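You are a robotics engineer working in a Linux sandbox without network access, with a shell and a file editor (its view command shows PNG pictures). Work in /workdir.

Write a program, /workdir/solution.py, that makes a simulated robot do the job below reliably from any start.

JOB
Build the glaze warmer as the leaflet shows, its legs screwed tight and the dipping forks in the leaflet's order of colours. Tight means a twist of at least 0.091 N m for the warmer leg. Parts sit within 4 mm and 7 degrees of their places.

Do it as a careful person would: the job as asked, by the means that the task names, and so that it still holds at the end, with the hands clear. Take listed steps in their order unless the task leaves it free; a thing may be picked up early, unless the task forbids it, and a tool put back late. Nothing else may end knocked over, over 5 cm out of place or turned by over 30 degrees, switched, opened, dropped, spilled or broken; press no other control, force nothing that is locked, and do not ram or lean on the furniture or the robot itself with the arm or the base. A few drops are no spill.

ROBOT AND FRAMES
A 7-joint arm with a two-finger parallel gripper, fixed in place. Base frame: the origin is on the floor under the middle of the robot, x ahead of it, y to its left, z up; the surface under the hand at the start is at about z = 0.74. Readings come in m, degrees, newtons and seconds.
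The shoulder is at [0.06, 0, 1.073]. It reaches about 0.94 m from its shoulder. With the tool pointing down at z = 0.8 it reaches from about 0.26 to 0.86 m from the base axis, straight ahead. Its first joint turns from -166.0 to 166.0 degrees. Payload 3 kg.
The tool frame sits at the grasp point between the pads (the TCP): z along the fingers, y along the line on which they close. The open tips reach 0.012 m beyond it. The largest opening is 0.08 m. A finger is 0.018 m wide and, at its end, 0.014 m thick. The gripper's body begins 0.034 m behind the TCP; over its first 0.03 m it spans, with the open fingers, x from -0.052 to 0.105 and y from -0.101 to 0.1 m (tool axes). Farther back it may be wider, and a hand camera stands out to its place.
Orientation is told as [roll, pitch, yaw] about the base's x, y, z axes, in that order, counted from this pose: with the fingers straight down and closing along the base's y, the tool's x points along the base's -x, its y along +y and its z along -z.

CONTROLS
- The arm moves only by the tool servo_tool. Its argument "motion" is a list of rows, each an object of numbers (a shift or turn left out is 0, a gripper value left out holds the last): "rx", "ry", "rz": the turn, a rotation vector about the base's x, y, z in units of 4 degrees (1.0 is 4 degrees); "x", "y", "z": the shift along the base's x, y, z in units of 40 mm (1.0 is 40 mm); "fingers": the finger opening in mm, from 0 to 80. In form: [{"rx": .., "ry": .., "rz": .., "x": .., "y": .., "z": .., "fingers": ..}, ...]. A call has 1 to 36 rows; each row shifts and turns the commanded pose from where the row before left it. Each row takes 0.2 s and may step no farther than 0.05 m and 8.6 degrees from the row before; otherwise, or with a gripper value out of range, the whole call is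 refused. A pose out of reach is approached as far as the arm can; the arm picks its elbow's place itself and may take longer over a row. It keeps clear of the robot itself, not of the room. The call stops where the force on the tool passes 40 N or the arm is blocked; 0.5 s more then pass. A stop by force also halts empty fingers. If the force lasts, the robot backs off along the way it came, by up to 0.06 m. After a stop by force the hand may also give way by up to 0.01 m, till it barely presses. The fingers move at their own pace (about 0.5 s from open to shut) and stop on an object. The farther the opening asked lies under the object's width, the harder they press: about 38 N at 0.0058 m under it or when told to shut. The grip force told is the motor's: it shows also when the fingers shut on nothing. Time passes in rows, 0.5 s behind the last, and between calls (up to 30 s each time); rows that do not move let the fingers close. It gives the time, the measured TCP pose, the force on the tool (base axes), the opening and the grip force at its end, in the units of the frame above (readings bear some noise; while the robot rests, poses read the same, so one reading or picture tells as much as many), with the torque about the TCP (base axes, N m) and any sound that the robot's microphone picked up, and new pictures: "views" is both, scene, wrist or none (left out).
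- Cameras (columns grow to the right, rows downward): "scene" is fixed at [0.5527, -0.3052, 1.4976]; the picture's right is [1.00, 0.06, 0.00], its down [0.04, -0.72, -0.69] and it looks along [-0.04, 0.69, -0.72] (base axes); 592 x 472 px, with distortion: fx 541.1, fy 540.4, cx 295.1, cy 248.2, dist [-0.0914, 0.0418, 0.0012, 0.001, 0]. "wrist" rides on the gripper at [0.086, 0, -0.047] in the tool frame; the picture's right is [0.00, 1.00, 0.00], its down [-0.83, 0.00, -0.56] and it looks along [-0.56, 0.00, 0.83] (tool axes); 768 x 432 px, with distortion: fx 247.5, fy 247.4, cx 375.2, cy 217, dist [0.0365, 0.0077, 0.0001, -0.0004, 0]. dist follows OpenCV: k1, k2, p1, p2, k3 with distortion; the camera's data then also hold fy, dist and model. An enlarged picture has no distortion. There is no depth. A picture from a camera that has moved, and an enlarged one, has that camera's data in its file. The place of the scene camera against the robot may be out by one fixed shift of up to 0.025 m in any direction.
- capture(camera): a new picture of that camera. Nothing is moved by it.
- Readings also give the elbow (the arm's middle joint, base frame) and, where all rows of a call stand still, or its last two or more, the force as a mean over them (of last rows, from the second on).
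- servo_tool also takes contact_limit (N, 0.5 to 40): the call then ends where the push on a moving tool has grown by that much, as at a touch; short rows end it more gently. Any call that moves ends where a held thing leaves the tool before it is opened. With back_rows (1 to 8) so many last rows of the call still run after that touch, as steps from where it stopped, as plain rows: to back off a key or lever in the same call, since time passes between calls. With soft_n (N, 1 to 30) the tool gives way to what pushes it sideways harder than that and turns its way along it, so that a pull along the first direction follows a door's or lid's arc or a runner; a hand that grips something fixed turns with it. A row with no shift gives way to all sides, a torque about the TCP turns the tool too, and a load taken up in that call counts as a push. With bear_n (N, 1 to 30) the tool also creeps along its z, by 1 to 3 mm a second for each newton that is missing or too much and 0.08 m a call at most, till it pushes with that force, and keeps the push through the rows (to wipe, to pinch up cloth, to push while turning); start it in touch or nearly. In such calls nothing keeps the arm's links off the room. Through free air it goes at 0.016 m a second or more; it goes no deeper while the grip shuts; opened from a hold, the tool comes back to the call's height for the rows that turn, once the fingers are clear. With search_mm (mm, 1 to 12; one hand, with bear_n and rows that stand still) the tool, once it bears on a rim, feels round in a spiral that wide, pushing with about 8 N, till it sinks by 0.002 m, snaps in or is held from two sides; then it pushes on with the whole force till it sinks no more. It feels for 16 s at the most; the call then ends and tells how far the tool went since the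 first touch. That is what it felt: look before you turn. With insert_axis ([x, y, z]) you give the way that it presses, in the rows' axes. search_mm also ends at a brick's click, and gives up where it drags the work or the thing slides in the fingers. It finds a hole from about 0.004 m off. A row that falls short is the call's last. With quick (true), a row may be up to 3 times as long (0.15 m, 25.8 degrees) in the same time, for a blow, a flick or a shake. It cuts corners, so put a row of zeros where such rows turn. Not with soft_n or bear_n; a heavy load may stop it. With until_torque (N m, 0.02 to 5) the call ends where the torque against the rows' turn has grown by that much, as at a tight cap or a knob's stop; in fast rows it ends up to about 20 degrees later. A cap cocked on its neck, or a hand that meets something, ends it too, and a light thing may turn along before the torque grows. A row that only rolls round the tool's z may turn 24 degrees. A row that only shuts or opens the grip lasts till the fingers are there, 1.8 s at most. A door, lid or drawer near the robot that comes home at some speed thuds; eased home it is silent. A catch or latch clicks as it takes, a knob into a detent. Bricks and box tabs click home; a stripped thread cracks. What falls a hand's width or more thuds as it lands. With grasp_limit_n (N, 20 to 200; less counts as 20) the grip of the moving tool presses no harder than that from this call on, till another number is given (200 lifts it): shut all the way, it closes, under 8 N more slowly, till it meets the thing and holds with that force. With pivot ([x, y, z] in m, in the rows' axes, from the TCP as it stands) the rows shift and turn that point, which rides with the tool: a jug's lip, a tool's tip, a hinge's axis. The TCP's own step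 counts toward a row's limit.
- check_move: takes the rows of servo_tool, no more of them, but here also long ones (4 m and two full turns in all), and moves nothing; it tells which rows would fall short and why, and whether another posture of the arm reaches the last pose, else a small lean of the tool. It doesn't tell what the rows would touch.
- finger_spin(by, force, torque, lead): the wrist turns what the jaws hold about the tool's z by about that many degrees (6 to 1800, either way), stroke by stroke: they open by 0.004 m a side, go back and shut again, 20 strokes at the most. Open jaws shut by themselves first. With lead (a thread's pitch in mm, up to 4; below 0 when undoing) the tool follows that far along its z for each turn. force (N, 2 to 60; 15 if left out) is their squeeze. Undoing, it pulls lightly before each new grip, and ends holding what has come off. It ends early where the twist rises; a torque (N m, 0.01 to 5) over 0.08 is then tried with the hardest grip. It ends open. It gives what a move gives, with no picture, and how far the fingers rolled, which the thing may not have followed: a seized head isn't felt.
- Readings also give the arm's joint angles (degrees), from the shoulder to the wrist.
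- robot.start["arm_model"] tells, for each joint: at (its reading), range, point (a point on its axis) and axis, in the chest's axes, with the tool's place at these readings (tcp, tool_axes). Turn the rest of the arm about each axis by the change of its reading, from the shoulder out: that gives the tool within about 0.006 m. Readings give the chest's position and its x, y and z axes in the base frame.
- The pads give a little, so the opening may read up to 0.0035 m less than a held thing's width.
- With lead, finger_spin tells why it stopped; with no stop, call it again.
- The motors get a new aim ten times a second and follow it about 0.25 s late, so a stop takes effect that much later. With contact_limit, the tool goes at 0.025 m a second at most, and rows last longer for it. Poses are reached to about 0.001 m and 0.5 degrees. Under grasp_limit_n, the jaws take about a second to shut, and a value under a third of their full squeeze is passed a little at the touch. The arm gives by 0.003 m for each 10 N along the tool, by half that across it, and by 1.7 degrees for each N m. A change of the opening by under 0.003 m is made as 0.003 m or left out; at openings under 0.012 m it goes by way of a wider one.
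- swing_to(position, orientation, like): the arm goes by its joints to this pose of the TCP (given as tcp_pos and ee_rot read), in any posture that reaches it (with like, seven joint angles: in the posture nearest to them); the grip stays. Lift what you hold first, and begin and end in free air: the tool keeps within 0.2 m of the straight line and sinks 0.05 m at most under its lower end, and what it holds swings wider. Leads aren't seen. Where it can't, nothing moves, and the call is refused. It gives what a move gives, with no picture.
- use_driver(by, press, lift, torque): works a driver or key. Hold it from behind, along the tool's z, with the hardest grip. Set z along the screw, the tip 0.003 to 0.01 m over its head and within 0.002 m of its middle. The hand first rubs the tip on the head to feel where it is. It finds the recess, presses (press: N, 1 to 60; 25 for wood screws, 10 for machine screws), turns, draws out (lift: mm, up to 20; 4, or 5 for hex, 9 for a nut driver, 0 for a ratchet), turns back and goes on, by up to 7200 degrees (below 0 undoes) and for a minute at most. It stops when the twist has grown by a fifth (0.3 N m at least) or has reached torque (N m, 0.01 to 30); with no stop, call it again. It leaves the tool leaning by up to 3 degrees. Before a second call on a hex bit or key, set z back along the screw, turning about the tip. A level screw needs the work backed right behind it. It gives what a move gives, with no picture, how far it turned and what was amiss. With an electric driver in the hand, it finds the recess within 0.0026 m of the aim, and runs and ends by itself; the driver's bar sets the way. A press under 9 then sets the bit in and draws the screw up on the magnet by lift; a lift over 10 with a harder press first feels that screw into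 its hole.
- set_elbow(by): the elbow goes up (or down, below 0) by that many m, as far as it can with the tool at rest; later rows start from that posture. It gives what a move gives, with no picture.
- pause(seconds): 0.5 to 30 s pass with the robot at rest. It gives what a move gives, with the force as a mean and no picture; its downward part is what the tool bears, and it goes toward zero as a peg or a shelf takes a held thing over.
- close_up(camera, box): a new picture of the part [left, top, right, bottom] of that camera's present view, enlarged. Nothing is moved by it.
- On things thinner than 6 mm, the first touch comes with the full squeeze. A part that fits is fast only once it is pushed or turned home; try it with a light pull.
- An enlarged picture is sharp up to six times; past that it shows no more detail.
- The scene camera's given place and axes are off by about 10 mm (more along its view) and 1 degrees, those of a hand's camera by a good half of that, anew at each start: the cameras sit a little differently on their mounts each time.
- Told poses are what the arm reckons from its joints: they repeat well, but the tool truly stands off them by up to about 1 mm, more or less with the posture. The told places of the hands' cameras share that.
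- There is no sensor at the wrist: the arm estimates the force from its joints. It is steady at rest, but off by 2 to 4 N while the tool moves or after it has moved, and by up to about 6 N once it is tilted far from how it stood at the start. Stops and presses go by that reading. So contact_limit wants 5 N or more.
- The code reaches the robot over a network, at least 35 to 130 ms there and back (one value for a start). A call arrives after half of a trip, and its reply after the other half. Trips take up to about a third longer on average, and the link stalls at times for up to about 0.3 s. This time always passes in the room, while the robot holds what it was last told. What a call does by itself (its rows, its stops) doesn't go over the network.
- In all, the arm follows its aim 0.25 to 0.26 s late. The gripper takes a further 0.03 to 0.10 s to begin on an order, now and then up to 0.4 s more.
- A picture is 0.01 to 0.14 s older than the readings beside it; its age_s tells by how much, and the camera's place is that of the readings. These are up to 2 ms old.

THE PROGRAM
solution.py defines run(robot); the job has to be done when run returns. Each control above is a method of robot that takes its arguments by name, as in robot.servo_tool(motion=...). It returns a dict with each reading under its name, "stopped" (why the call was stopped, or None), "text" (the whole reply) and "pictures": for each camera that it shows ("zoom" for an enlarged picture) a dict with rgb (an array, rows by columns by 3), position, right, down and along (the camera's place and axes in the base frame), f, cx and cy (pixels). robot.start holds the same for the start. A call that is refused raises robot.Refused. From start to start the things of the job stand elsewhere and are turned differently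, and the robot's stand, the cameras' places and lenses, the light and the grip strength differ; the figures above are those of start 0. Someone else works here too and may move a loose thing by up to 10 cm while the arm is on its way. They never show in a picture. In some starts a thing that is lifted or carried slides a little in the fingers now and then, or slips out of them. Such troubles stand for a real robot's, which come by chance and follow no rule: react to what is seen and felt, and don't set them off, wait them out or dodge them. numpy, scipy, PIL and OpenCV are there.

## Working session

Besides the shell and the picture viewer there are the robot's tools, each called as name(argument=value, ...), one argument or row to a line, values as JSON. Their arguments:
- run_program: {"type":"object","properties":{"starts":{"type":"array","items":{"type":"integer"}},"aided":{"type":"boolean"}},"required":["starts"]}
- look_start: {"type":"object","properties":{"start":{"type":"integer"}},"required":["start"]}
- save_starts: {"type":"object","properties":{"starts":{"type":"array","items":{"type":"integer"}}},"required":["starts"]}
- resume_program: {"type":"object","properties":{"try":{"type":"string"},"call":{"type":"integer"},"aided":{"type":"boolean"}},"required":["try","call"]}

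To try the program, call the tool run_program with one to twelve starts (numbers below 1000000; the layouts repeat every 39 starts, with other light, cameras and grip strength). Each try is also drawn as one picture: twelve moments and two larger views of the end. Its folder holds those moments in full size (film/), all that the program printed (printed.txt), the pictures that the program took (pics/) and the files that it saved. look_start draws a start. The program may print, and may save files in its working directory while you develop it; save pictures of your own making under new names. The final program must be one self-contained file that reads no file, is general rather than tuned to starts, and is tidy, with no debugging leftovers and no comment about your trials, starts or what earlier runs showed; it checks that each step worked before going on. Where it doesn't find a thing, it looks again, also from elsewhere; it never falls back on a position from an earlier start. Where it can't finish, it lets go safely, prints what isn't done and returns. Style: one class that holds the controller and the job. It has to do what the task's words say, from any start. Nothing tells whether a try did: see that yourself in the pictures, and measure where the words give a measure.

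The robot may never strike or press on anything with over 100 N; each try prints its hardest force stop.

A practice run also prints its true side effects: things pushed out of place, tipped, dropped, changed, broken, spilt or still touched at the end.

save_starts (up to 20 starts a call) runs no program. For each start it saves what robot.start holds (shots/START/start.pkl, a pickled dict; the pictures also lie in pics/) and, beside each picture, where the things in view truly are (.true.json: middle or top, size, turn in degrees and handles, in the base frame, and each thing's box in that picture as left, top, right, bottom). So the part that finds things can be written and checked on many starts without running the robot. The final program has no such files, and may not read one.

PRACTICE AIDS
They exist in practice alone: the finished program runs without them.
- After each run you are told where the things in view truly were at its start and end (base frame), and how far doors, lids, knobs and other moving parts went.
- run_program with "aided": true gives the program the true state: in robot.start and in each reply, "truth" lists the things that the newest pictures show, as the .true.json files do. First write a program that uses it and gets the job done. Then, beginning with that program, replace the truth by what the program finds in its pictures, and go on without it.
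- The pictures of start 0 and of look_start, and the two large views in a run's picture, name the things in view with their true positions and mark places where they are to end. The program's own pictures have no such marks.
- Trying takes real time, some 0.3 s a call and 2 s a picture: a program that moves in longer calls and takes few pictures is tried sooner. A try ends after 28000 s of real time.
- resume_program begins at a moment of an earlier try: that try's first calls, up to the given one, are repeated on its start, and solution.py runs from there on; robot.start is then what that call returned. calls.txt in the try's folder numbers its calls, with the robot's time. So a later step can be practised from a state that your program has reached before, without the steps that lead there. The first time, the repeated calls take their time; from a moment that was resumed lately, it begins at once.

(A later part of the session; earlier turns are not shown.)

```bash
cd /workdir; cat dev/p1_head.py
```

```text
"""Builds the glaze warmer as its leaflet shows, guided by the hand camera."""
from functools import partial
from itertools import combinations, product
from types import SimpleNamespace

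import cv2
import numpy as np
from scipy.optimize import least_squares
from scipy.spatial.transform import Rotation

MM = 0.001
UP = np.array([0.0, 0.0, 1.0])
FINGERS_DOWN = np.diag([-1.0, 1.0, -1.0])
SHOULDER = np.array([0.06, 0.0, 1.073])
UPPER_ARM, FOREARM, FOREARM_KINK, ARM_LENGTH = 0.3266, 0.3928, 12.1, 0.714
WRIST_BACK, WRIST_ASIDE = 0.207, 0.088
WRIST_MIDDLE, WRIST_SPAN = 45, 142
CAMERA_PLACE = np.array([0.086, 0.0, -0.047])
CAMERA_VIEW = np.array([-0.56, 0.0, 0.8285])
PAD_MIDDLE, PAD_HALF = 0.003, 0.009
WORKTOP = 0.74
BOARD, SLAB = 0.010, 0.016

# The hand without its fingers, as boxes in the tool frame (x0, x1, y0, y1, z0, z1 in mm).
HAND = MM * np.array([(-25, 25, -103, 103, -52, -34), (-31, 31, -103, 103, -110, -52),
                      (-54, -28, -25, 25, -90, -44), (66, 108, -17, 17, -88, -46),
                      (28, 80, -8, 8, -106, -72), (-55, 55, -55, 55, -300, -110)])
WRIST = MM * np.array([(-50, 50, -125, 125, -55, 55)])

# Colours as ranges of log(red / green) and log(blue / green), the base's slate being neutral.
COLOURS = {"grey": (-0.08, 0.16, -0.22, 0.06), "brass": (0.03, 0.80, -4.0, -0.70),
           "copper": (0.46, 1.6, -2.0, -0.42), "red": (0.50, 3.0, -0.45, 0.06),
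           "pink": (0.25, 0.95, 0.08, 0.45), "blue": (-3.0, -0.22, 0.25, 3.0),
           "green": (-3.0, -0.30, -2.0, -0.10), "yellow": (0.0, 0.34, -4.0, -0.85)}
FORK_COLOURS = ("blue", "green", "yellow", "pink")
PARTS = {**{colour + " fork": 1 for colour in FORK_COLOURS},
         "leg": 4, "pot": 1, "cup": 2, "screen": 1, "lid": 1, "holder": 1, "tealight": 1, "plate": 1}

LEG_HOLES = [(x, y) for x in (-43, 43) for y in (-43, 43)]
CUP_HOLES = [(145, -34), (145, 34)]
FORK_HOLES = [(78, y) for y in (-42, -14, 14, 42)]
RECESS, HOLDER_FLOOR, PLATE_TOP = 7, 10, 65
THREAD_PITCH, THREAD_TURNS = 1.0, 3
TIGHT = 0.091
ALL_ROUND = range(0, 360, 10)

# The leaflet's sheet, and where the pot stands in its plan (mm from the foot edge's middle).
SHEET_WIDTH, SHEET_HEIGHT, SHEET_LEAN = 430, 315, np.radians(32)
PLAN_POT = (80, 44)


def shape(tubes=(), boxes=(), bores=(), rings=(), lines=(), rods=(), **traits):
    """A kind of thing, from measures in mm.

    Its body is tubes (r0, r1, z0, z1) and boxes less bores (x, y, r). Its visible edges are
    rings (x, y, z, r), lines (start, end) and the flanks of rods (start, end, r, core), whose
    section is a core box of those half sizes, rounded by r.
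    """
    traits = {"holds": [(0, yaw) for yaw in ALL_ROUND], "walls": (), "drop": 0, "spare": 3,
              "round": True, "slim": False, "tail": None, **traits}
    kind = SimpleNamespace(tubes=MM * np.reshape(tubes, (-1, 4)), boxes=MM * np.reshape(boxes, (-1, 6)),
                           bores=MM * np.reshape(bores, (-1, 3)), **traits)
    points, tangents, radii, cores, cloud = ([np.zeros((0, 3))] for _ in range(5))
    for x, y, z, r in rings:
        spokes = circle(int(np.clip(2.5 * r, 16, 64)))
        points.append([x, y, z] + r * spokes)
        tangents.append(np.cross(UP, spokes))
        radii.append(0 * spokes)
        cores.append(0 * spokes)
    flanks = [(a, b, side * r, core) for a, b, r, core in rods for side in (-1, 1)]
    for a, b, r, core in [(a, b, 0, 0) for a, b in lines] + flanks:
        along = np.subtract(b, a, dtype=float)
        count = int(np.clip(np.linalg.norm(along) / 3, 4, 30))
        points.append(a + np.outer((np.arange(count) + 0.5) / count, along))
        tangents.append(np.tile(unit(along), (count, 1)))
        radii.append(np.full((count, 3), r))
        cores.append(np.full((count, 3), core))
    for r0, r1, z0, z1 in tubes:
        for r, z in [(r1, z) for z in steps(z0, z1, 8)] + [(r, z1) for r in steps(r0, r1, 8)]:
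            cloud.append(r * circle(max(6, int(1.3 * r))) + z * UP)
    for x0, x1, y0, y1, _, z1 in boxes:
        cloud.append(np.array(list(product(steps(x0, x1, 7), steps(y0, y1, 7), [z1]))))
    kind.points, kind.radii, kind.cores, kind.cloud = (MM * np.vstack(a) for a in (points, radii, cores, cloud))
    kind.tangents = np.vstack(tangents)
    for x, y, r in kind.bores:
        kind.cloud = kind.cloud[np.hypot(*(kind.cloud[:, :2] - [x, y]).T) > r]
    kind.bounds = np.vstack([kind.boxes] + [(-r, r, -r, r, z0, z1) for _, r, z0, z1 in kind.tubes])
    kind.top = kind.bounds[:, 5].max()
    return kind


def unit(v):
    return v / (np.linalg.norm(v, axis=-1, keepdims=True) + 1e-12)


def steps(a, b, most):
    return np.linspace(a, b, int(np.ceil(abs(b - a) / most)) + 1)


def circle(count):
    angle = np.arange(count) * 2 * np.pi / count
    return np.column_stack([np.cos(angle), np.sin(angle), 0 * angle])


def border(x0, x1, y0, y1):
    corners = [(x0, y0, 0), (x1, y0, 0), (x1, y1, 0), (x0, y1, 0)]
    return [(corners[i - 1], corners[i]) for i in range(4)]


def upright(z0, z1, r):
    return (0, 0, z0), (0, 0, z1), r, 0


def fork(colour):
    return shape(tubes=[(0, 6.9, 54, 107.4), (0, 4.5, 44, 54), (0, 2, 0, 44)],
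                 rings=[(0, 0, 107.3, 5.05), (0, 0, 54, 6.87)], rods=[upright(56, 101, 6.83), upright(22, 42, 1.5)],
                 patches=[(colour, z, 0, 4) for z in (68, 86, 104)], rims=[(105, 7)], stands=7, body=(55, 107), shaft=(64, 96),
                 width=13.8, tips=80, slack=17, entry=55, slim=True)


# For the parts: patches (colour, z, r0, r1) and rims (z, r) show them from afar, a tail (colour,
# points) shows which way they face, and they stand that high over the board. width lies between
# the pads, whose tips reach down to tips; a part may slide by slack and still be held well; slim
# ones lie in the pads' grooves. A part first meets what takes it entry over its seat, and is let
# go drop over it.
KINDS = {
    "base": shape(boxes=[(-75, 185, -70, 70, -16, 0)], lines=border(-75, 185, -70, 70),
                  rings=[(0, 0, 0, 22.9)] + [(x, y, 0, 3.3) for x, y in LEG_HOLES]
                  + [(x, y, 0, 24.2) for x, y in CUP_HOLES], round=False),
    "leg": shape(tubes=[(0, 8, 6, 66), (0, 3, 0, 77)], rings=[(0, 0, 66, 8), (0, 0, 6, 8), (0, 0, 0, 2.4)],
                 rods=[upright(1, 5.5, 3), upright(8, 27, 8), upright(46, 65, 8), upright(68, 74, 3)],
                 patches=[("brass", z, 0, 6) for z in (22, 44, 66)], rims=[(66, 8)], stands=10, body=(1, 76), shaft=(14, 54),
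                 width=16, tips=40, slack=17, entry=3, drop=THREAD_TURNS * THREAD_PITCH, slim=True),
    "holder": shape(tubes=[(19.7, 22.5, 0, 18), (0, 22.5, 0, HOLDER_FLOOR)],
                    rings=[(0, 0, 18, 22.5), (0, 0, 18, 19.7), (0, 0, 1, 22.5)], rods=[upright(2, 17, 22.5)],
                    patches=[("brass", 18, 0, 21)], rims=[(18, 22.5)], stands=0,
                    width=45, tips=RECESS + 1.5, slack=6, entry=RECESS),
    "tealight": shape(tubes=[(0, 18.9, 0, 16)], rings=[(0, 0, 16, 18.9), (0, 0, 0.5, 18.9)],
                      rods=[upright(1, 15, 18.9)], patches=[("white", 16, 0, 16)], rims=[(16, 18.9)],
                      stands=0, width=38, tips=7.5, slack=6, entry=16 - HOLDER_FLOOR, drop=2, spare=8),
    "screen": shape(tubes=[(24.1, 27, 0, 32)], rings=[(0, 0, 32, 27), (0, 0, 32, 24.1), (0, 0, 0, 27)],
                    rods=[upright(1, 31, 27)], patches=[("copper", 32, 24.3, 26.7)],
                    rims=[(32, 27), (32, 24.1)], stands=0, width=54, tips=15, slack=11,
                    entry=16 + HOLDER_FLOOR - RECESS, walls=ALL_ROUND),
    "plate": shape(boxes=[(-56, 94, -56, 56, -5, 0)], bores=[(0, 0, 30.9)], lines=border(-56, 94, -56, 56),
                   rings=[(0, 0, 0, 30.9)] + [(x, y, 0, 3.85) for x, y in LEG_HOLES]
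                   + [(x, y, 0, 5.2) for x, y in FORK_HOLES],
                   patches=[("grey", 0, 34, 50), ("warm", 0, 0, 24)], rims=[(0, 30.9)], stands=19,
                   tail=("grey", [(x, y, 0) for x in (58, 66, 89) for y in (-50, -28, 0, 28, 50)]),
                   width=26, tips=-11.5, slack=7, entry=11, round=False,
                   holds=[(y, yaw) for y in (-42.8, 42.8) for yaw in (0, 180)]),
    "cup": shape(tubes=[(24, 27, 10, 34), (0, 23.5, 0, 10)], rings=[(0, 0, 34, 27), (0, 0, 34, 24)],
                 rods=[upright(16, 33, 27)], patches=[("white", 34, 24.3, 26.7), ("grey", 34, 0, 21)],
                 rims=[(34, 27), (34, 24)], stands=0, width=54, tips=21, slack=8, entry=RECESS,
                 walls=ALL_ROUND),
    "pot": shape(tubes=[(34, 36.9, 14, 50), (0, 36.9, 14, 17), (0, 30, 0, 14)], boxes=[(-88, -38, -5, 5, 33, 43)],
                 rings=[(0, 0, 49.7, 36.9), (0, 0, 50, 34), (0, 0, 14, 36.9)],
                 rods=[upright(16, 48, 36.9), ((-83, 0, 38), (-43, 0, 38), 2.5, (0, 3.9, 3.4))],
                 patches=[("red", 50, 34.3, 36.7), ("grey", 50, 0, 31)], rims=[(50, 36.9), (50, 34)],
                 tail=("red", [(-x, 0, 41) for x in range(46, 85, 3)]), stands=0,
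                 width=75, tips=28, slack=14, entry=14, round=False, walls=range(-135, 136, 15),
                 holds=[(0, side + yaw) for side in (0, 180) for yaw in range(-56, 57, 8)]),
    "lid": shape(tubes=[(0, 37, 6, 9), (0, 20, 9, 12), (0, 7.5, 9, 31), (0, 33, 0, 6)],
                 rings=[(0, 0, 8.7, 37.1), (0, 0, 31, 6)], rods=[upright(15, 29, 7.5)],
                 patches=[("red", 9, 0, 34)], rims=[(9, 37)], stands=0,
                 width=15, tips=15, slack=10, entry=6),
    **{colour + " fork": fork(colour) for colour in FORK_COLOURS},
    "board": shape(boxes=[(0, 0, 0, 0, 0, 0)]),
    "leg rack": shape(boxes=[(-92, 92, -20, 20, 0, 16)]),
    "fork rack": shape(boxes=[(-92, 92, -21, 21, 0, 61)]),
    "plate rest": shape(boxes=[(-45, 80, -5, 5, 0, 14), (-45, -33, -45, 45, 0, 14), (58, 80, -45, 45, 0, 14)]),
    "leaflet": shape(boxes=[(-SHEET_WIDTH / 2, SHEET_WIDTH / 2, 0, SHEET_HEIGHT, -3, 0)]),
}


def wrap(degrees):
    return (degrees + 180) % 360 - 180


def frame(position, axes=np.eye(3)):
    pose = np.eye(4)
    pose[:3, :3], pose[:3, 3] = axes, position
    return pose


def turn(yaw, pitch=0.0, roll=0.0):
    return Rotation.from_euler("xyz", [roll, pitch, yaw], degrees=True).as_matrix()


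def tool_axes(yaw, pitch=0.0, roll=0.0):
    return turn(yaw, pitch, roll) @ FINGERS_DOWN


def twist(values):
    return frame(values[:3], Rotation.from_rotvec(values[3:]).as_matrix())


def carry(pose, points):
    return points @ pose[:3, :3].T + pose[:3, 3]


def local(pose, points):
    return (points - pose[:3, 3]) @ pose[:3, :3]


def shifted(pose, offset):
    return frame(pose[:3, 3] + offset, pose[:3, :3])


def yaw_of(pose):
    return np.degrees(np.arctan2(pose[1, 0], pose[0, 0]))


def lean_of(pose):
    return np.degrees(np.arccos(np.clip(pose[2, 2], -1, 1)))


def heading(degrees):
    return turn(degrees)[:, 0]


def bearing(position):
    return np.degrees(np.arctan2(position[1] - SHOULDER[1], position[0] - SHOULDER[0]))


def apart(a, b):
    return np.linalg.norm((a - b)[..., :2], axis=-1)


def levelled(pose, level):
    return at_level(frame(pose[:3, 3], turn(yaw_of(pose))), level)


def laid(place, axis):
    """The pose of a rod with this axis, its y level and its x upward."""
    return frame(place, turn(np.degrees(np.arctan2(-axis[1], -axis[0])), -np.degrees(np.arccos(axis[2]))))


def fallen(pose):
    return lean_of(pose) > 15


def misfit(kind, a, b):
    """How far the thing's edges lie apart at most in the two poses."""
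    return np.linalg.norm(carry(a, kind.points) - carry(b, kind.points), axis=1).max()


def at_level(pose, level):
    return shifted(pose, (level - pose[2, 3]) * UP)


def angles_of(tool):
    """The tool's yaw, pitch and roll, the yaw counted the way that the wrist can turn."""
    roll, pitch, yaw = Rotation.from_matrix(tool[:3, :3] @ FINGERS_DOWN).as_euler("xyz", degrees=True)
    middle = bearing(tool[:3, 3]) + WRIST_MIDDLE
    return np.array([middle + wrap(yaw - middle), pitch, roll])


def wrist_of(tool):
    """Where the forearm ends for this pose."""
    back = tool[:3, 3] - WRIST_BACK * tool[:3, 2]
    return back - WRIST_ASIDE * unit(np.cross(tool[:3, 2], np.cross(back - SHOULDER, tool[:3, 2])))


def stretch(tool):
    return np.linalg.norm(wrist_of(tool) - SHOULDER)


def slant_of(tool):
    return 180 - lean_of(tool)


def wrist_joints(tool):
    """The wrist's three angles for this pose, with the elbow up: the forearm's roll, the bend, the hand's roll."""
    wrist, fingers = wrist_of(tool), tool[:3, 2]
    for _ in range(2):
        span = np.linalg.norm(wrist - SHOULDER)
        inner = np.arccos(np.clip((span ** 2 + FOREARM ** 2 - UPPER_ARM ** 2) / (2 * span * FOREARM), -1, 1))
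        forearm = turn(bearing(wrist), np.degrees(inner - np.arcsin((wrist - SHOULDER)[2] / span)) + FOREARM_KINK)
        hinge = unit(np.cross(forearm[:, 0], fingers))
        wrist = tool[:3, 3] - WRIST_BACK * fingers + WRIST_ASIDE * np.cross(hinge, fingers)
    (along, side, up), (x, y, _) = fingers @ forearm, hinge @ tool[:3, :3]
    return np.degrees([np.arctan2(side, -up), np.arccos(along), np.arctan2(x, y)])


def reachable(tool):
    aside = angles_of(tool)[0] - bearing(tool[:3, 3]) - WRIST_MIDDLE
    return stretch(tool) < ARM_LENGTH and abs(aside) < WRIST_SPAN and slant_of(tool) < 57


def supple(tool):
    """Whether the wrist is far enough from its ends and from being straight to move truly at this pose."""
    if slant_of(tool) < 20:
        return True
    roll, bend, spin = wrist_joints(tool)
    aside = angles_of(tool)[0] - bearing(tool[:3, 3])
    return abs(roll) < 105 and bend > 22 and abs(wrap(spin + aside) - aside + WRIST_MIDDLE) < WRIST_SPAN


def at_ease(tool):
    """The pose, brought so near and so upright that the tool can turn there at will."""
    place = tool[:3, 3] - max(0.0, apart(tool[:3, 3], SHOULDER) - 0.68) * heading(bearing(tool[:3, 3]))
    return frame(place, tool_axes(angles_of(tool)[0]) if slant_of(tool) > 20 else tool[:3, :3])


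def path(start, end, stride=0.03, eased=True):
    """The poses after start on the straight way to end."""
    a, b, way = angles_of(start), angles_of(end), end[:3, 3] - start[:3, 3]
    count = int(np.ceil(max(1.0, np.linalg.norm(way) / stride, np.linalg.norm(b - a) / 5)))
    shares = np.arange(1, count + 1) / count
    return [frame(start[:3, 3] + share * way, tool_axes(*(a + share * (b - a))))
            for share in (shares ** 2 * (3 - 2 * shares) if eased else shares)]


def row_between(a, b):
    spin = Rotation.from_matrix(b[:3, :3] @ a[:3, :3].T).as_rotvec(degrees=True)
    return dict(zip(("x", "y", "z", "rx", "ry", "rz"), np.r_[(b[:3, 3] - a[:3, 3]) / 0.04, spin / 4].tolist()))


def hold(reach, width, shut=None, raised=0.0):
    """A way to hold a thing: the tool's pose in its frame before and after the fingers shut.

    The fingers go down by raised more, as far as there is room.
    """
    return SimpleNamespace(reach=reach, shut=reach if shut is None else shut, width=width, raised=raised)


def pads_at(point, axes):
    return frame(point, axes) @ frame(-PAD_MIDDLE * UP)


def grasps(kind, pitch):
    """The holds across the thing with this lean of the tool."""
    lean = np.radians(abs(pitch))
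    height = kind.tips * MM + PAD_HALF * (np.cos(lean) + np.sin(lean))
    return [hold(pads_at([0, y * MM, height], tool_axes(yaw, pitch)), kind.width * MM) for y, yaw in kind.holds]


def pinches(kind, roll):
    """The holds on a vessel's wall with this lean of the tool; the vessel tips to meet the pads."""
    found = []
    for angle, side in product(kind.walls if roll >= 0 else (), (-1, 1)):
        inner, outer, _, top = kind.tubes[0]
        point, yaw = (inner + outer) / 2 * heading(angle) + (top - PAD_HALF) * UP, angle + 90 * side
        found.append(hold(pads_at(point, tool_axes(yaw, 0, side * roll)), outer - inner, pads_at(point, tool_axes(yaw))))
    return found


def slants(kind, pitch, skew=0):
    """The holds across a fallen rod with this angle between it and the tool; shutting swings it by skew."""
    angle, axes = np.radians(abs(pitch)), tool_axes(0 if pitch > 0 else 180, pitch)
    raised = (PAD_HALF + MM) * (abs(np.cos(angle)) + np.sin(angle)) + (2.5 - kind.width / 2) * MM
    points = [[raised, 0, z * MM] for z in steps(*kind.shaft, 13)]
    return [hold(pads_at(point, turn(0, 0, skew) @ axes), kind.width * MM, pads_at(point, axes), raised)
            for point in points]


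def all_turns(pose):
    return [pose @ frame([0, 0, 0], turn(yaw)) for yaw in ALL_ROUND]


def top_of(thing):
    return carry(thing.pose, thing.kind.cloud)[:, 2].max()


def jaws(held, spare):
    """The opening that leaves spare (mm) on each side of the hold."""
    skew = np.arccos(min(1.0, held.reach[:3, 1] @ held.shut[:3, 1]))
    return np.clip((held.width + 2 * spare * MM + 2 * PAD_HALF * np.sin(skew)) / np.cos(skew), 0.014, 0.08)


def box_distance(boxes, points):
    """Each point's distance from the nearest of the boxes; below 0 inside."""
    gap = np.maximum(boxes[:, 0::2] - points[..., None, :], points[..., None, :] - boxes[:, 1::2])
    return (np.linalg.norm(np.maximum(gap, 0), axis=-1) + np.minimum(gap.max(-1), 0)).min(-1)


def corners(boxes):
    return np.array([c for box in boxes for c in product(box[0:2], box[2:4], box[4:6])])


def finger_boxes(opening):
    gap = opening / 2 / MM
    one = [(-10, 10, gap, gap + 14.5, -6, 12), (-11, 11, gap + 9, gap + 21, -16, -6),
           (-12, 12, gap + 14, gap + 27, -34, -16)]
    return MM * np.array(one + [(x0, x1, -y1, -y0, z0, z1) for x0, x1, y0, y1, z0, z1 in one])


def inside(kind, points, skin):
    """Which points, in the thing's frame, lie deeper in its body than skin."""
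    radius, height = np.hypot(points[..., 0], points[..., 1]), points[..., 2]
    hit = np.zeros(height.shape, bool)
    for r0, r1, z0, z1 in kind.tubes:
        hit |= (radius > r0 + skin * (r0 > 0)) & (radius < r1 - skin) & (height > z0 + skin) & (height < z1 - skin)
    for box in kind.boxes:
        hit |= np.all((points > box[0::2] + skin) & (points < box[1::2] - skin), axis=-1)
    for x, y, r in kind.bores:
        hit &= np.hypot(points[..., 0] - x, points[..., 1] - y) > r + skin
    return hit


def outline(kind, pose, eye):
    """Points and tangents of the thing's edges as seen from eye, in the base frame."""
    sight = local(pose, eye) - kind.points
    sight -= kind.tangents * np.sum(sight * kind.tangents, axis=1, keepdims=True)
    sine = np.minimum(np.abs(kind.radii) / (np.linalg.norm(sight, axis=1, keepdims=True) + 1e-9), 1)
    flank = kind.radii * np.sqrt(1 - sine ** 2) * np.cross(kind.tangents, unit(sight))
    points = kind.points + flank + np.abs(kind.radii) * sine * unit(sight) + kind.cores * np.sign(flank)
    return carry(pose, points), kind.tangents @ pose[:3, :3].T


def project(view, points):
    q = local(view.pose, points)
    depth = np.maximum(q[..., 2], 1e-3)
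    x, y = np.clip(q[..., 0] / depth, -3, 3), np.clip(q[..., 1] / depth, -3, 3)
    k1, k2, p1, p2, _ = view.dist
    r = x * x + y * y
    gain = 1 + k1 * r + k2 * r * r
    bent = [x * gain + 2 * p1 * x * y + p2 * (r + 2 * x * x), y * gain + p1 * (r + 2 * y * y) + 2 * p2 * x * y]
    return np.stack(bent, -1) * view.focal + view.centre


def on_level(view, pixels, level):
    """Where the sight lines through these pixels meet the height level."""
    lens = np.array([[view.focal[0], 0, view.centre[0]], [0, view.focal[1], view.centre[1]], [0, 0, 1]])
    flat = cv2.undistortPoints(np.array(pixels, float).reshape(-1, 1, 2), lens, view.dist).reshape(-1, 2)
    rays = np.column_stack([flat, np.ones(len(flat))]) @ view.pose[:3, :3].T
    return view.pose[:3, 3] + rays * ((level - view.pose[2, 3]) / np.minimum(rays[:, 2], -1e-3))[:, None]


def in_picture(view, pixels, margin=2):
    return np.all((pixels > margin) & (pixels < np.array(view.rgb.shape[1::-1]) - 1 - margin), axis=-1)


def sample(image, pixels, method=cv2.INTER_LINEAR):
    pixels = np.clip(pixels, -9, 9999).astype(np.float32)
    return cv2.remap(image, pixels[..., 0], pixels[..., 1], method, borderMode=cv2.BORDER_REPLICATE)


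def edge_field(image, floor):
    """Each pixel's edge direction as a doubled angle, of length 1 for an edge well over floor."""
    gx, gy = (cv2.Sobel(image, cv2.CV_32F, *order, scale=1 / 8) for order in ((1, 0), (0, 1)))
    xx, yy, xy = (gx * gx).sum(-1), (gy * gy).sum(-1), (gx * gy).sum(-1)
    return np.dstack([xx - yy, 2 * xy]) / (xx + yy + floor ** 2)[..., None]


def normals(view, points, tangents):
    pixels = project(view, points)
    along = unit(project(view, points + 1e-4 * tangents) - pixels)
    return pixels, np.stack([along[..., 1], -along[..., 0]], -1)


def nearest_edges(view, points, tangents, window):
    """For each model point: the edge pixel within window (m) across it, its normal, and if there is one."""
    pixels, across = normals(view, points, tangents)
    span = max(2.0, window * view.focal[0] / np.median(local(view.pose, points)[:, 2]))
    offsets = np.arange(-np.ceil(span) - 1.5, np.ceil(span) + 1.6, 0.5)
    profile = sample(view.tone, pixels[:, None] + across[:, None] * offsets[:, None], cv2.INTER_CUBIC)
    slope = np.linalg.norm(profile[:, 2:] - profile[:, :-2], axis=2)
    before, at, after, offsets = slope[:, :-2], slope[:, 1:-1], slope[:, 2:], offsets[2:-2]
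    merit = np.where((at >= before) & (at >= after), at * np.exp(-(offsets / span) ** 2), 0)
    best = np.arange(len(points)), merit.argmax(1)
    bend = np.minimum(before[best] - 2 * at[best] + after[best], -1e-6)
    offset = offsets[best[1]] + 0.25 * np.clip((before[best] - after[best]) / bend, -1, 1)
    found = (merit[best] > 0) & (at[best] > view.faint) & in_picture(view, pixels, span)
    return pixels + across * offset[:, None], across, found


def disc_kernel(r0, r1, cell):
    size = int(r1 / cell) + 2
    radius = cell * np.hypot(*np.mgrid[-size:size + 1, -size:size + 1])
    kernel = np.clip((r1 - radius) / cell + 0.5, 0, 1) * np.clip((radius - r0) / cell + 0.5 + (r0 == 0), 0, 1)
    return (kernel / kernel.sum()).astype(np.float32)


def peaks(score, count, spacing):
    """The (row, column) of the highest separate peaks."""
    score, found = score.copy(), []
    for _ in range(count):
        row, column = np.unravel_index(score.argmax(), score.shape)
        found.append((row, column))
        cv2.circle(score, (int(column), int(row)), int(spacing), -1e3, -1)
    return found


def floor_grid(low, high, cell):
    x, y = np.meshgrid(np.arange(low[0], high[0], cell), np.arange(low[1], high[1], cell))
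    return np.dstack([x, y, 0 * x])


def blobs(mask, least):
    """Centre and area of each patch of the mask, the largest first."""
    _, _, stats, centres = cv2.connectedComponentsWithStats(mask.astype(np.uint8))
    found = [(centre, area) for centre, area in zip(centres[1:], stats[1:, cv2.CC_STAT_AREA]) if area >= least]
    return sorted(found, key=lambda blob: -blob[1])


def spindles(mask):
    """The two end pixels of the mask's largest patches, each both ways round."""
    _, labels, stats, _ = cv2.connectedComponentsWithStats(mask.astype(np.uint8))
    found = []
    for label in 1 + np.argsort(-stats[1:, cv2.CC_STAT_AREA])[:3]:
        pixels = np.argwhere(labels == label)[:, ::-1]
        if len(pixels) > 80:
            middle, axis = pixels.mean(0), np.linalg.eigh(np.cov(pixels.T))[1][:, 1]
            ends = middle + np.outer(np.percentile((pixels - middle) @ axis, [0, 100]), axis)
            found += [ends, ends[::-1]]
    return found


def triangulate(views, spindles, length, level):
    """The ends of a rod of this length that the views show at these pixels, and the misfit (m)."""
    def misses(values):
        ends = values.reshape(2, 3)
        found = [[np.linalg.norm(ends[1] - ends[0]) - length]]
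        for view, pixels in zip(views, spindles):
            x, y = unit(pixels[1] - pixels[0])
            miss = (project(view, ends) - pixels) * local(view.pose, ends)[:, 2:] / view.focal
            found += [miss @ [-y, x], miss @ [x, y] / 4]
        return np.concatenate(found)

    fit = least_squares(misses, on_level(views[0], spindles[0], level).ravel(), max_nfev=15)
    return fit.x.reshape(2, 3), np.linalg.norm(fit.fun)
```

```bash
cd /workdir; cat dev/p2_see.py
```

```text
class GlazeWarmer:
    """The robot's controller and the job."""

    def __init__(self, robot):
        self.robot = robot
        self.mount = np.eye(4)
        self.slate = np.full(3, 110.0)
        self.things = []
        self.held, self.hold, self.grip = None, None, None
        self.base = self.thing("base", frame([0, 0, WORKTOP + BOARD + SLAB]))
        self.ground = self.thing("board", np.eye(4))
        self.fork_order, self.floor, self.lost_at = None, None, None
        self.note(robot.start)
        self.wide = self.view(robot.start["pictures"]["wrist"])

    @staticmethod
    def thing(name, pose):
        return SimpleNamespace(name=name, kind=KINDS[name], pose=pose, home=pose, seat=None, tight=False)

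    @property
    def board(self):
        return self.base.pose[2, 3] - SLAB

    def named(self, name):
        return [thing for thing in self.things if thing.name == name]

    # ---- Pictures ----

    def view(self, picture, on_hand=True):
        left, _, right = np.linalg.svd(np.column_stack([picture[axis] for axis in ("right", "down", "along")]))
        told = frame(picture["position"], left @ right)
        rough = 16 * np.sqrt(picture["rgb"].astype(np.float32))
        tone = cv2.GaussianBlur(rough, (0, 0), 1.0)
        grain = np.median(np.linalg.norm(tone[:, 1:] - tone[:, :-1], axis=2))
        return SimpleNamespace(rgb=picture["rgb"], tone=tone, faint=max(2.5, 3 * grain), told=told,
                               pose=told @ self.mount if on_hand else told, field=None,
                               focal=np.array([picture["f"], picture.get("fy", picture["f"])]),
                               centre=np.array([picture["cx"], picture["cy"]]),
                               dist=np.array(picture.get("dist", np.zeros(5)), float),
                               tool=self.tool, opening=self.opening)

    def capture(self):
        return self.view(self.robot.capture(camera="wrist")["pictures"]["wrist"])

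    def enlarge(self, low, high):
        """A close-up of the hand camera that holds the pixels from low to high."""
        size = np.array(self.wide.rgb.shape[1::-1], float)
        low, high = np.clip(low, 0, size), np.clip(high, 0, size)
        half = size / 2 * np.clip(np.max((high - low) / size), 1 / 5.5, 0.9)
        middle = np.clip((low + high) / 2, half, size - half)
        box = [int(round(v)) for v in (*(middle - half), *(middle + half))]
        return self.view(self.robot.close_up(camera="wrist", box=box)["pictures"]["zoom"])

    def close_up(self, points, margin=0.012):
        """A close-up of these points and of the margin round them."""
        self.wide.pose = self.tool @ np.linalg.inv(self.wide.tool) @ self.wide.told @ self.mount
        pixels = project(self.wide, points)
        pad = margin * self.wide.focal[0] / np.median(local(self.wide.pose, points)[:, 2])
        return self.enlarge(pixels.min(0) - pad, pixels.max(0) + pad)

    def coloured(self, rgb, colour):
        """Which pixels have this colour."""
        balanced = rgb * (self.slate[1] / self.slate) + 8
        red, blue = np.log(balanced[..., 0] / balanced[..., 1]), np.log(balanced[..., 2] / balanced[..., 1])
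        if colour == "warm":
            return red - blue > 0.25
        r0, r1, b0, b1 = COLOURS["grey" if colour == "white" else colour]
        lit = balanced.max(-1) > (1.35 if colour == "white" else 0.3) * self.slate[1]
        return lit & (red > r0) & (red < r1) & (blue > b0) & (blue < b1)

    # ---- Fitting a thing's edges to pictures ----

    def visible(self, view, thing, pose):
        """Which of the thing's edge points the view shows, the fingers and other things considered."""
        def in_the_way(other):
            ends = local(other.pose, corners(np.column_stack([rays.min((0, 1)), rays.max((0, 1))]).reshape(1, 6)))
            return np.any(np.all((other.kind.bounds[:, 0::2] < ends.max(0)) & (other.kind.bounds[:, 1::2] > ends.min(0)), 1))

        eye = view.pose[:3, 3]
        points, _ = outline(thing.kind, pose, eye)
        seen = in_picture(view, project(view, points), 4) & (local(view.pose, points)[:, 2] > 0.02)
        if not seen.any():
            return seen
        sight, length = unit(eye - points[seen])[:, None], np.linalg.norm(eye - points[seen], axis=1)[:, None]
        rays = points[seen, None] + sight * np.minimum(length, np.arange(MM, 0.22, 1.5 * MM))[..., None]
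        hidden = inside(thing.kind, local(pose, rays), 0.4 * MM).any(1)
        for other in self.things:
            if other is not thing and other.name != "plate rest" and in_the_way(other):
                own = local(other.pose, rays)
                hidden |= inside(other.kind, own, 1.5 * MM).any(1)
                hidden |= inside(other.kind, own if len(other.kind.tubes) else own[:, 6:], -MM).any(1)
        near_hand = points[seen, None] + sight * (length - np.arange(0.06, 0.125, 2 * MM)).clip(0)[..., None]
        hidden |= box_distance(finger_boxes(view.opening), local(view.tool, near_hand)).min(1) < 0.7 * MM
        seen[seen] = ~hidden
        return seen

    def best_of(self, views, thing, middle, poses, blur):
        """Of the poses round middle, the one whose outline lies best on the edges, blurred by blur (m)."""
        poses = np.array(poses)
        total = np.zeros(len(poses))
        for view in views:
            seen = self.visible(view, thing, middle) | (not thing.kind.round and thing is not self.held)
            if seen.sum() < 8:
                continue
            if view.field is None:
                view.field = edge_field(view.tone, 1.5 * view.faint)
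            field = cv2.GaussianBlur(view.field, (0, 0), max(
                0.5, blur * view.focal[0] / max(0.05, local(view.pose, middle[:3, 3])[2])))
            points, tangents = outline(thing.kind, middle, view.pose[:3, 3])
            points, tangents = local(middle, points[seen][::2]), tangents[seen][::2] @ middle[:3, :3]
            axes = poses[:, :3, :3].transpose(0, 2, 1)
            pixels, across = normals(view, points @ axes + poses[:, None, :3, 3], tangents @ axes)
            edge = sample(field, pixels) * in_picture(view, pixels)[..., None]
            x, y = across[..., 0], across[..., 1]
            total += np.sum(edge[..., 0] * (x * x - y * y) + edge[..., 1] * 2 * x * y, axis=1)
        return poses[total.argmax()]

    def refine(self, views, thing, pose, spread, pivot=None, windows=(1.5, 1.0, 0.7, 0.5)):
        """Draws the pose onto the views' edges, and tells which share of its outline lies on one.

        spread gives the likely shifts (mm) and turns (degrees) in the frame pivot.
        """
        pivot = frame(pose[:3, 3]) if pivot is None else pivot
        spread = np.r_[MM * np.array(spread[:3]), np.radians(spread[3:])]
        sights = [(view, self.visible(view, thing, pose)) for view in views]
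        sights = [(view, seen) for view, seen in sights if seen.sum() >= 8]
        if not sights:
            return pose, 0.0
        start, change = np.linalg.inv(pivot) @ pose, np.zeros(6)
        for window in (*windows, windows[-1]):
            pose = pivot @ twist(change) @ start
            slopes, misses, hits = [], [], []
            for view, seen in sights:
                points, tangents = (a[seen] for a in outline(thing.kind, pose, view.pose[:3, 3]))
                edges, across, found = nearest_edges(view, points, tangents, window * MM)
                pixels, arm = project(view, points), points - pivot[:3, 3]
                blur = np.maximum(0.6, 0.2 * MM * view.focal[0] / local(view.pose, points)[:, 2])
                motions = [*pivot[:3, :3].T, *(np.cross(axis, arm) for axis in pivot[:3, :3].T)]
                slope = np.column_stack([np.sum((project(view, points + 1e-5 * motion) - pixels) * across, 1)
                                         for motion in motions]) / 1e-5
                miss = np.sum((edges - pixels) * across, 1) / blur
                slopes.append((slope / blur[:, None] * spread)[found])
                misses.append(miss[found])
                hits.append(found & (np.abs(miss) < 2))
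            slope, miss, step = np.vstack(slopes), np.concatenate(misses), np.zeros(6)
            for _ in range(5):
                weight = min(1.0, 40 / max(len(miss), 1)) / (1 + ((miss - slope @ step) / (2 * window)) ** 2)
                step = np.linalg.solve(slope.T @ (weight[:, None] * slope) + np.eye(6),
                                       slope.T @ (weight * miss) - change / np.maximum(spread, 1e-12))
            change = change + step * spread
        return pivot @ twist(change) @ start, np.concatenate(hits).mean()

    def facing(self, views, thing, pose):
        """Turns the pose about its upright till the thing's tail lies where the views show it."""
        colour, marks = thing.kind.tail
        poses = np.array([pose @ frame([0, 0, 0], turn(angle)) for angle in range(0, 360, 2)])
        points, votes = np.array([carry(pose, MM * np.array(marks)) for pose in poses]), 0
        for view in views:
            pixels = project(view, points)
            votes = votes + (self.coloured(sample(view.rgb, pixels), colour) & in_picture(view, pixels)).sum(1)
        return self.best_of(views, thing, pose, poses[votes >= 0.7 * votes.max()], MM)

    def settle(self, views, thing, pose, within, depths=(0,)):
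        """Fits a standing thing within that distance (m) of the pose, nearer or farther by depths (mm)."""
        sight = pose[:3, 3] - views[0].pose[:3, 3]
        cell = max(within / 7, 0.6 * MM)
        span = steps(-within, within, cell)
        pose = self.best_of(views, thing, pose, [shifted(pose, [x, y, 0] + sight / sight[2] * z * MM)
                                                 for z in depths for x in span for y in span], 0.6 * cell)
        if thing.kind.tail:
            pose = self.facing(views, thing, pose)
        if not thing.kind.round:
            pose = self.best_of(views, thing, pose, [pose @ frame([0, 0, 0], turn(a)) for a in steps(-6, 6, 0.5)], cell)
        return self.refine(views, thing, pose, (3, 3, 0.5 if thing.kind.slim else 1.5, 0, 0, 0 if thing.kind.round else 3))

    # ---- Finding things ----

    def spot_base(self, view, low, high, cell):
        """The base's pose from the pattern of its three dark recesses, or None."""
        grid = floor_grid(low, high, cell) + self.base.pose[2, 3] * UP
        pixels = project(view, grid)
        flat = np.log(sample(view.rgb, pixels).astype(np.float32) + 10)
        light, tint = flat.mean(-1), np.abs(flat[..., 0] - flat[..., 2])
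        pit, rim = disc_kernel(0, 0.019, cell), disc_kernel(0.027, 0.034, cell)
        around = cv2.filter2D(light, -1, rim)
        uneven = np.sqrt(np.maximum(cv2.filter2D(light ** 2, -1, rim) - around ** 2, 0))
        dark = around - cv2.filter2D(light, -1, pit) - uneven - cv2.filter2D(tint, -1, rim)
        dark *= in_picture(view, pixels)
        spots = [(grid[at], dark[at]) for at in peaks(dark, 12, 0.03 / cell) if dark[at] > 0.05]
        best, most = None, 0.0
        for (a, dark_a), (b, dark_b), (c, dark_c) in product(spots, repeat=3):
            towards = (b + c) / 2 - a
            pose = frame(a, turn(np.degrees(np.arctan2(towards[1], towards[0]))))
            miss = np.abs(local(pose, np.array([b, c]))[:, :2] - MM * np.array(CUP_HOLES)).max()
            if miss < 0.014 and min(dark_a, dark_b, dark_c) > most:
                best, most = shifted(pose, (towards - 0.145 * unit(towards)) * 2 / 3), min(dark_a, dark_b, dark_c)
        return best

    def calibrate(self, views):
        """Fits the camera's true place on its mount and the base's pose to views from several sides."""
        def arrange(values):
            self.mount = twist(values[:6])
            self.base.pose = shifted(start, values[6:9]) @ frame([0, 0, 0], turn(np.degrees(values[9])))
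            for view in views:
                view.pose = view.told @ self.mount

        def misses(values):
            arrange(values)
            points = carry(self.base.pose, self.base.kind.points)
            return np.concatenate([np.sum((project(view, points[index]) - edges) * across, 1)
                                   for view, index, edges, across in marks] + [30 * values[:6]])

        start, values = self.base.pose, np.zeros(10)
        fitted = [self.settle([view], self.base, self.settle([view], self.base, start, 0.025)[0], 0.004,
                              steps(-18, 18, 3))[0] for view in views]
        marks = []
        for view, pose in zip(views, fitted):
            pose, share = self.refine([view], self.base, pose, (5, 5, 8, 1.5, 1.5, 2), windows=(3, 2, 1.2, 0.7))
            if share > 0.6:
                index = np.flatnonzero(self.visible(view, self.base, pose))
                points, tangents = (a[index] for a in outline(self.base.kind, pose, view.pose[:3, 3]))
                edges, across, found = nearest_edges(view, points, tangents, 0.7 * MM)
                marks.append((view, index[found], edges[found], across[found]))
        if len(marks) < max(4, len(views) - 1):
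            return False
        for scale in (10.0, 0.7):
            fit = least_squares(misses, values, loss="soft_l1", f_scale=scale, x_scale=MM)
            values = fit.x
        arrange(values)
        slate = carry(self.base.pose, MM * ([80, 0, 0] + 22 * circle(40)))
        self.slate = np.mean([np.median(sample(view.rgb, project(view, slate)[None])[0], 0)
                              for view, *_ in marks], axis=0)
        return np.median(np.abs(fit.fun)) < 1.0

    def unclaimed(self, view, height):
        """The pixels that no known thing of at least this height covers."""
        free = np.ones(view.rgb.shape[:2], np.float32)
        for thing in self.things:
            if len(thing.kind.tubes) and thing.kind.top >= height:
                pixels = project(view, carry(thing.pose, thing.kind.cloud))
                if in_picture(view, pixels).any():
                    cv2.fillConvexPoly(free, cv2.convexHull(pixels.astype(np.int32)), 0)
        return free

    def likelihood(self, views, kind, grid, cell):
        """For each place on the grid, how well the views show this kind standing there."""
        total, weights = np.zeros(grid.shape[:2], np.float32), 1e-3
        for view in views:
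            ground, colour, edge = grid + (self.board + kind.stands * MM) * UP, 1.0, 0.0
            for name, z, r0, r1 in kind.patches:
                mask = self.coloured(view.rgb, name) * self.unclaimed(view, kind.top)
                flat = sample(mask, project(view, ground + z * MM * UP))
                colour = colour * cv2.filter2D(flat, -1, disc_kernel(r0 * MM, r1 * MM, cell)).clip(0)
            for z, r in kind.rims:
                pixels = project(view, ground + z * MM * UP)
                field = edge_field(sample(view.tone, pixels), 3 * view.faint)
                ring = disc_kernel(r * MM - cell / 2, r * MM + cell / 2, cell)
                y, x = np.mgrid[:len(ring), :len(ring)] - len(ring) // 2
                for channel, wave in enumerate((np.cos, np.sin)):
                    kernel = (ring * wave(2 * np.arctan2(y, x))).astype(np.float32)
                    edge = edge + cv2.filter2D(field[..., channel], -1, kernel) / len(kind.rims)
            whole = cv2.filter2D(in_picture(view, pixels).astype(np.float32), -1, ring) > 0.9
            weight = whole * (0.3 / np.linalg.norm(ground - view.pose[:3, 3], axis=-1)) ** 4
            total += weight * colour ** (1 / len(kind.patches)) * edge.clip(0)
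            weights = weights + weight
        return (total / weights).astype(np.float32)

    def detect(self, views, name, count):
        """Up to count poses at which the views show such a thing standing, known things apart."""
        probe, cell = self.thing(name, np.eye(4)), 1.5 * MM
        others = [thing.pose[:3, 3] for thing in self.things if len(thing.kind.tubes)]
        eyes = np.array([view.pose[:3, 3] for view in views])
        middles = np.vstack([on_level(view, [np.array(view.rgb.shape[1::-1]) / 2], self.board) for view in views])
        area = np.vstack([eyes, middles])
        grid = floor_grid(area.min(0) - 0.27, area.max(0) + 0.27, cell)
        score, found = self.likelihood(views, probe.kind, grid, cell), []
        for at in peaks(score, count + 4, 0.02 / cell):
            if score[at] < max(0.12, 0.3 * score.max()) or any(apart(grid[at], o) < 0.015 for o in others):
                continue
            pose = frame(grid[at] + (self.board + probe.kind.stands * MM) * UP)
            near = sorted((view for view in views if in_picture(view, project(view, pose[:3, 3]), 15)),
                          key=lambda view: apart(view.pose[:3, 3], pose[:3, 3]))[:2]
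            if not near:
                continue
            if probe.kind.tail:
                pose = self.facing(near, probe, pose)
            fits = [self.settle([view], probe, pose, 0.003) for view in near]
            share = np.mean([share for _, share in fits])
            if share > 0.4:
                found.append((score[at] * share, fits[0][0]))
        return [pose for _, pose in sorted(found, key=lambda entry: -entry[0])[:count]]

    def settle_rod(self, views, thing, pose, within):
        """Fits a rod that lies or leans about as the pose says, to within that distance (m)."""
        middle = frame(np.mean(thing.kind.body) * MM * UP)
        shifts, turns, none = steps(-within, within, MM), steps(-9, 9, 1.5), [0]
        sideways, upward, lengthwise = ((none, shifts, none, turns, none), (shifts, none, none, none, turns),
                                        (none, none, 2 * shifts, none, none))
        for ranges in [sideways, lengthwise] + [upward, sideways, lengthwise] * (len(views) > 1):
            pose = self.best_of(views, thing, pose, [
                pose @ middle @ frame([x, y, z], turn(0, pitch, roll)) @ np.linalg.inv(middle)
                for x, y, z, roll, pitch in product(*ranges)], 0.8 * MM)
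        doubt = 3 if len(views) > 1 else 0.7
        pose, share = self.refine(views, thing, pose, (doubt, 3, 3, 3, doubt, 0), pose @ middle)
        return laid(pose[:3, 3], pose[:3, 2]), share

    def detect_rod(self, views, name):
        """The pose, if any, in which the views show a leg or fork that may have fallen, as a list."""
        probe, found = self.thing(name, np.eye(4)), []
        foot, head = MM * np.array(probe.kind.body)
        masks = [cv2.medianBlur(self.coloured(view.rgb, probe.kind.patches[0][0]).astype(np.uint8), 5) for view in views]
        sights = [(view, spindles(mask * self.unclaimed(view, 0))) for view, mask in zip(views, masks)]
        guesses = [triangulate((a, b), pair, head - foot, self.board + 0.02)
                   for (a, in_a), (b, in_b) in combinations(sights, 2) for pair in product(in_a, in_b)]
        guesses = [guess for guess in guesses if guess[1] < 0.005 and guess[0][:, 2].min() > self.board - 0.02]
        marks = np.outer([foot + MM, foot + 3 * MM, head - MM, head - 3 * MM, foot - 4 * MM, head + 4 * MM], UP)
        for ends, _ in sorted(guesses, key=lambda guess: guess[1])[:8]:
            axis = unit(ends[1] - ends[0])
            pose, share = self.settle_rod(views, probe, laid(ends[0] - foot * axis, axis), 0.004)
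            filled = np.mean([sample(mask, project(view, carry(pose, marks))[None])[0] @ [1, 1, 1, 1, -2, -2]
                              for view, mask in zip(views, masks)]) / 4
            if share > 0.65 and pose[2, 2] > -0.7:
                found.append((share + filled / 2, pose if fallen(pose) else frame(pose[:3, 3])))
        return [pose for _, pose in sorted(found, key=lambda entry: -entry[0])[:1]]

    def read_plan(self, view):
        """Reads the forks' order and the leaflet's pose from a close-up of the plan from above."""
        red = cv2.morphologyEx(self.coloured(view.rgb, "red").astype(np.uint8), cv2.MORPH_CLOSE, np.ones((7, 7)))
        depth = cv2.distanceTransform(red, cv2.DIST_L2, 5)
        depth[~in_picture(view, np.dstack(np.indices(depth.shape)[::-1]), min(depth.shape) / 4)] = 0
        radius = depth.max()
        if radius < 10:
            return None
        core = cv2.morphologyEx(red, cv2.MORPH_OPEN, (disc_kernel(0, 0.5 * radius, 1) > 0).astype(np.uint8))
        deepest = np.array(np.unravel_index(depth.argmax(), depth.shape)[::-1])
        pot = min(blobs(core, 1), key=lambda blob: np.linalg.norm(blob[0] - deepest))[0]
        dots = [[centre for centre, area in blobs(self.coloured(view.rgb, colour), 0.02 * radius ** 2)
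                 if area < 0.4 * radius ** 2 and 1.5 < np.linalg.norm(centre - pot) / radius < 4][:6]
                for colour in FORK_COLOURS]
        plan = np.array([(0, 0, 1)] + [(x, y, 1) for x, y in FORK_HOLES], float)
        for chosen in product(*dots):
            middle = np.mean(chosen, axis=0)
            leftward = np.array([middle[1] - pot[1], pot[0] - middle[0]])
            order = np.argsort(np.array(chosen) @ leftward)
            marks = np.vstack([pot, np.array(chosen)[order]])
            mapping = np.linalg.lstsq(plan, marks, rcond=None)[0]
            scales = np.linalg.svd(mapping[:2], compute_uv=False) * 37.5 / radius
            if np.abs(plan @ mapping - marks).max() < 0.08 * radius and 0.7 < scales[1] <= scales[0] < 1.8:
                level = self.board - BOARD + PLAN_POT[1] * MM * np.cos(SHEET_LEAN)
                a, b = on_level(view, [pot, middle], level)
                axes = turn(np.degrees(np.arctan2(b[1] - a[1], b[0] - a[0])), 0, 90 - np.degrees(SHEET_LEAN))
                return [FORK_COLOURS[i] for i in order], frame(a - axes[:, :2] @ PLAN_POT * MM, axes)
        return None
```

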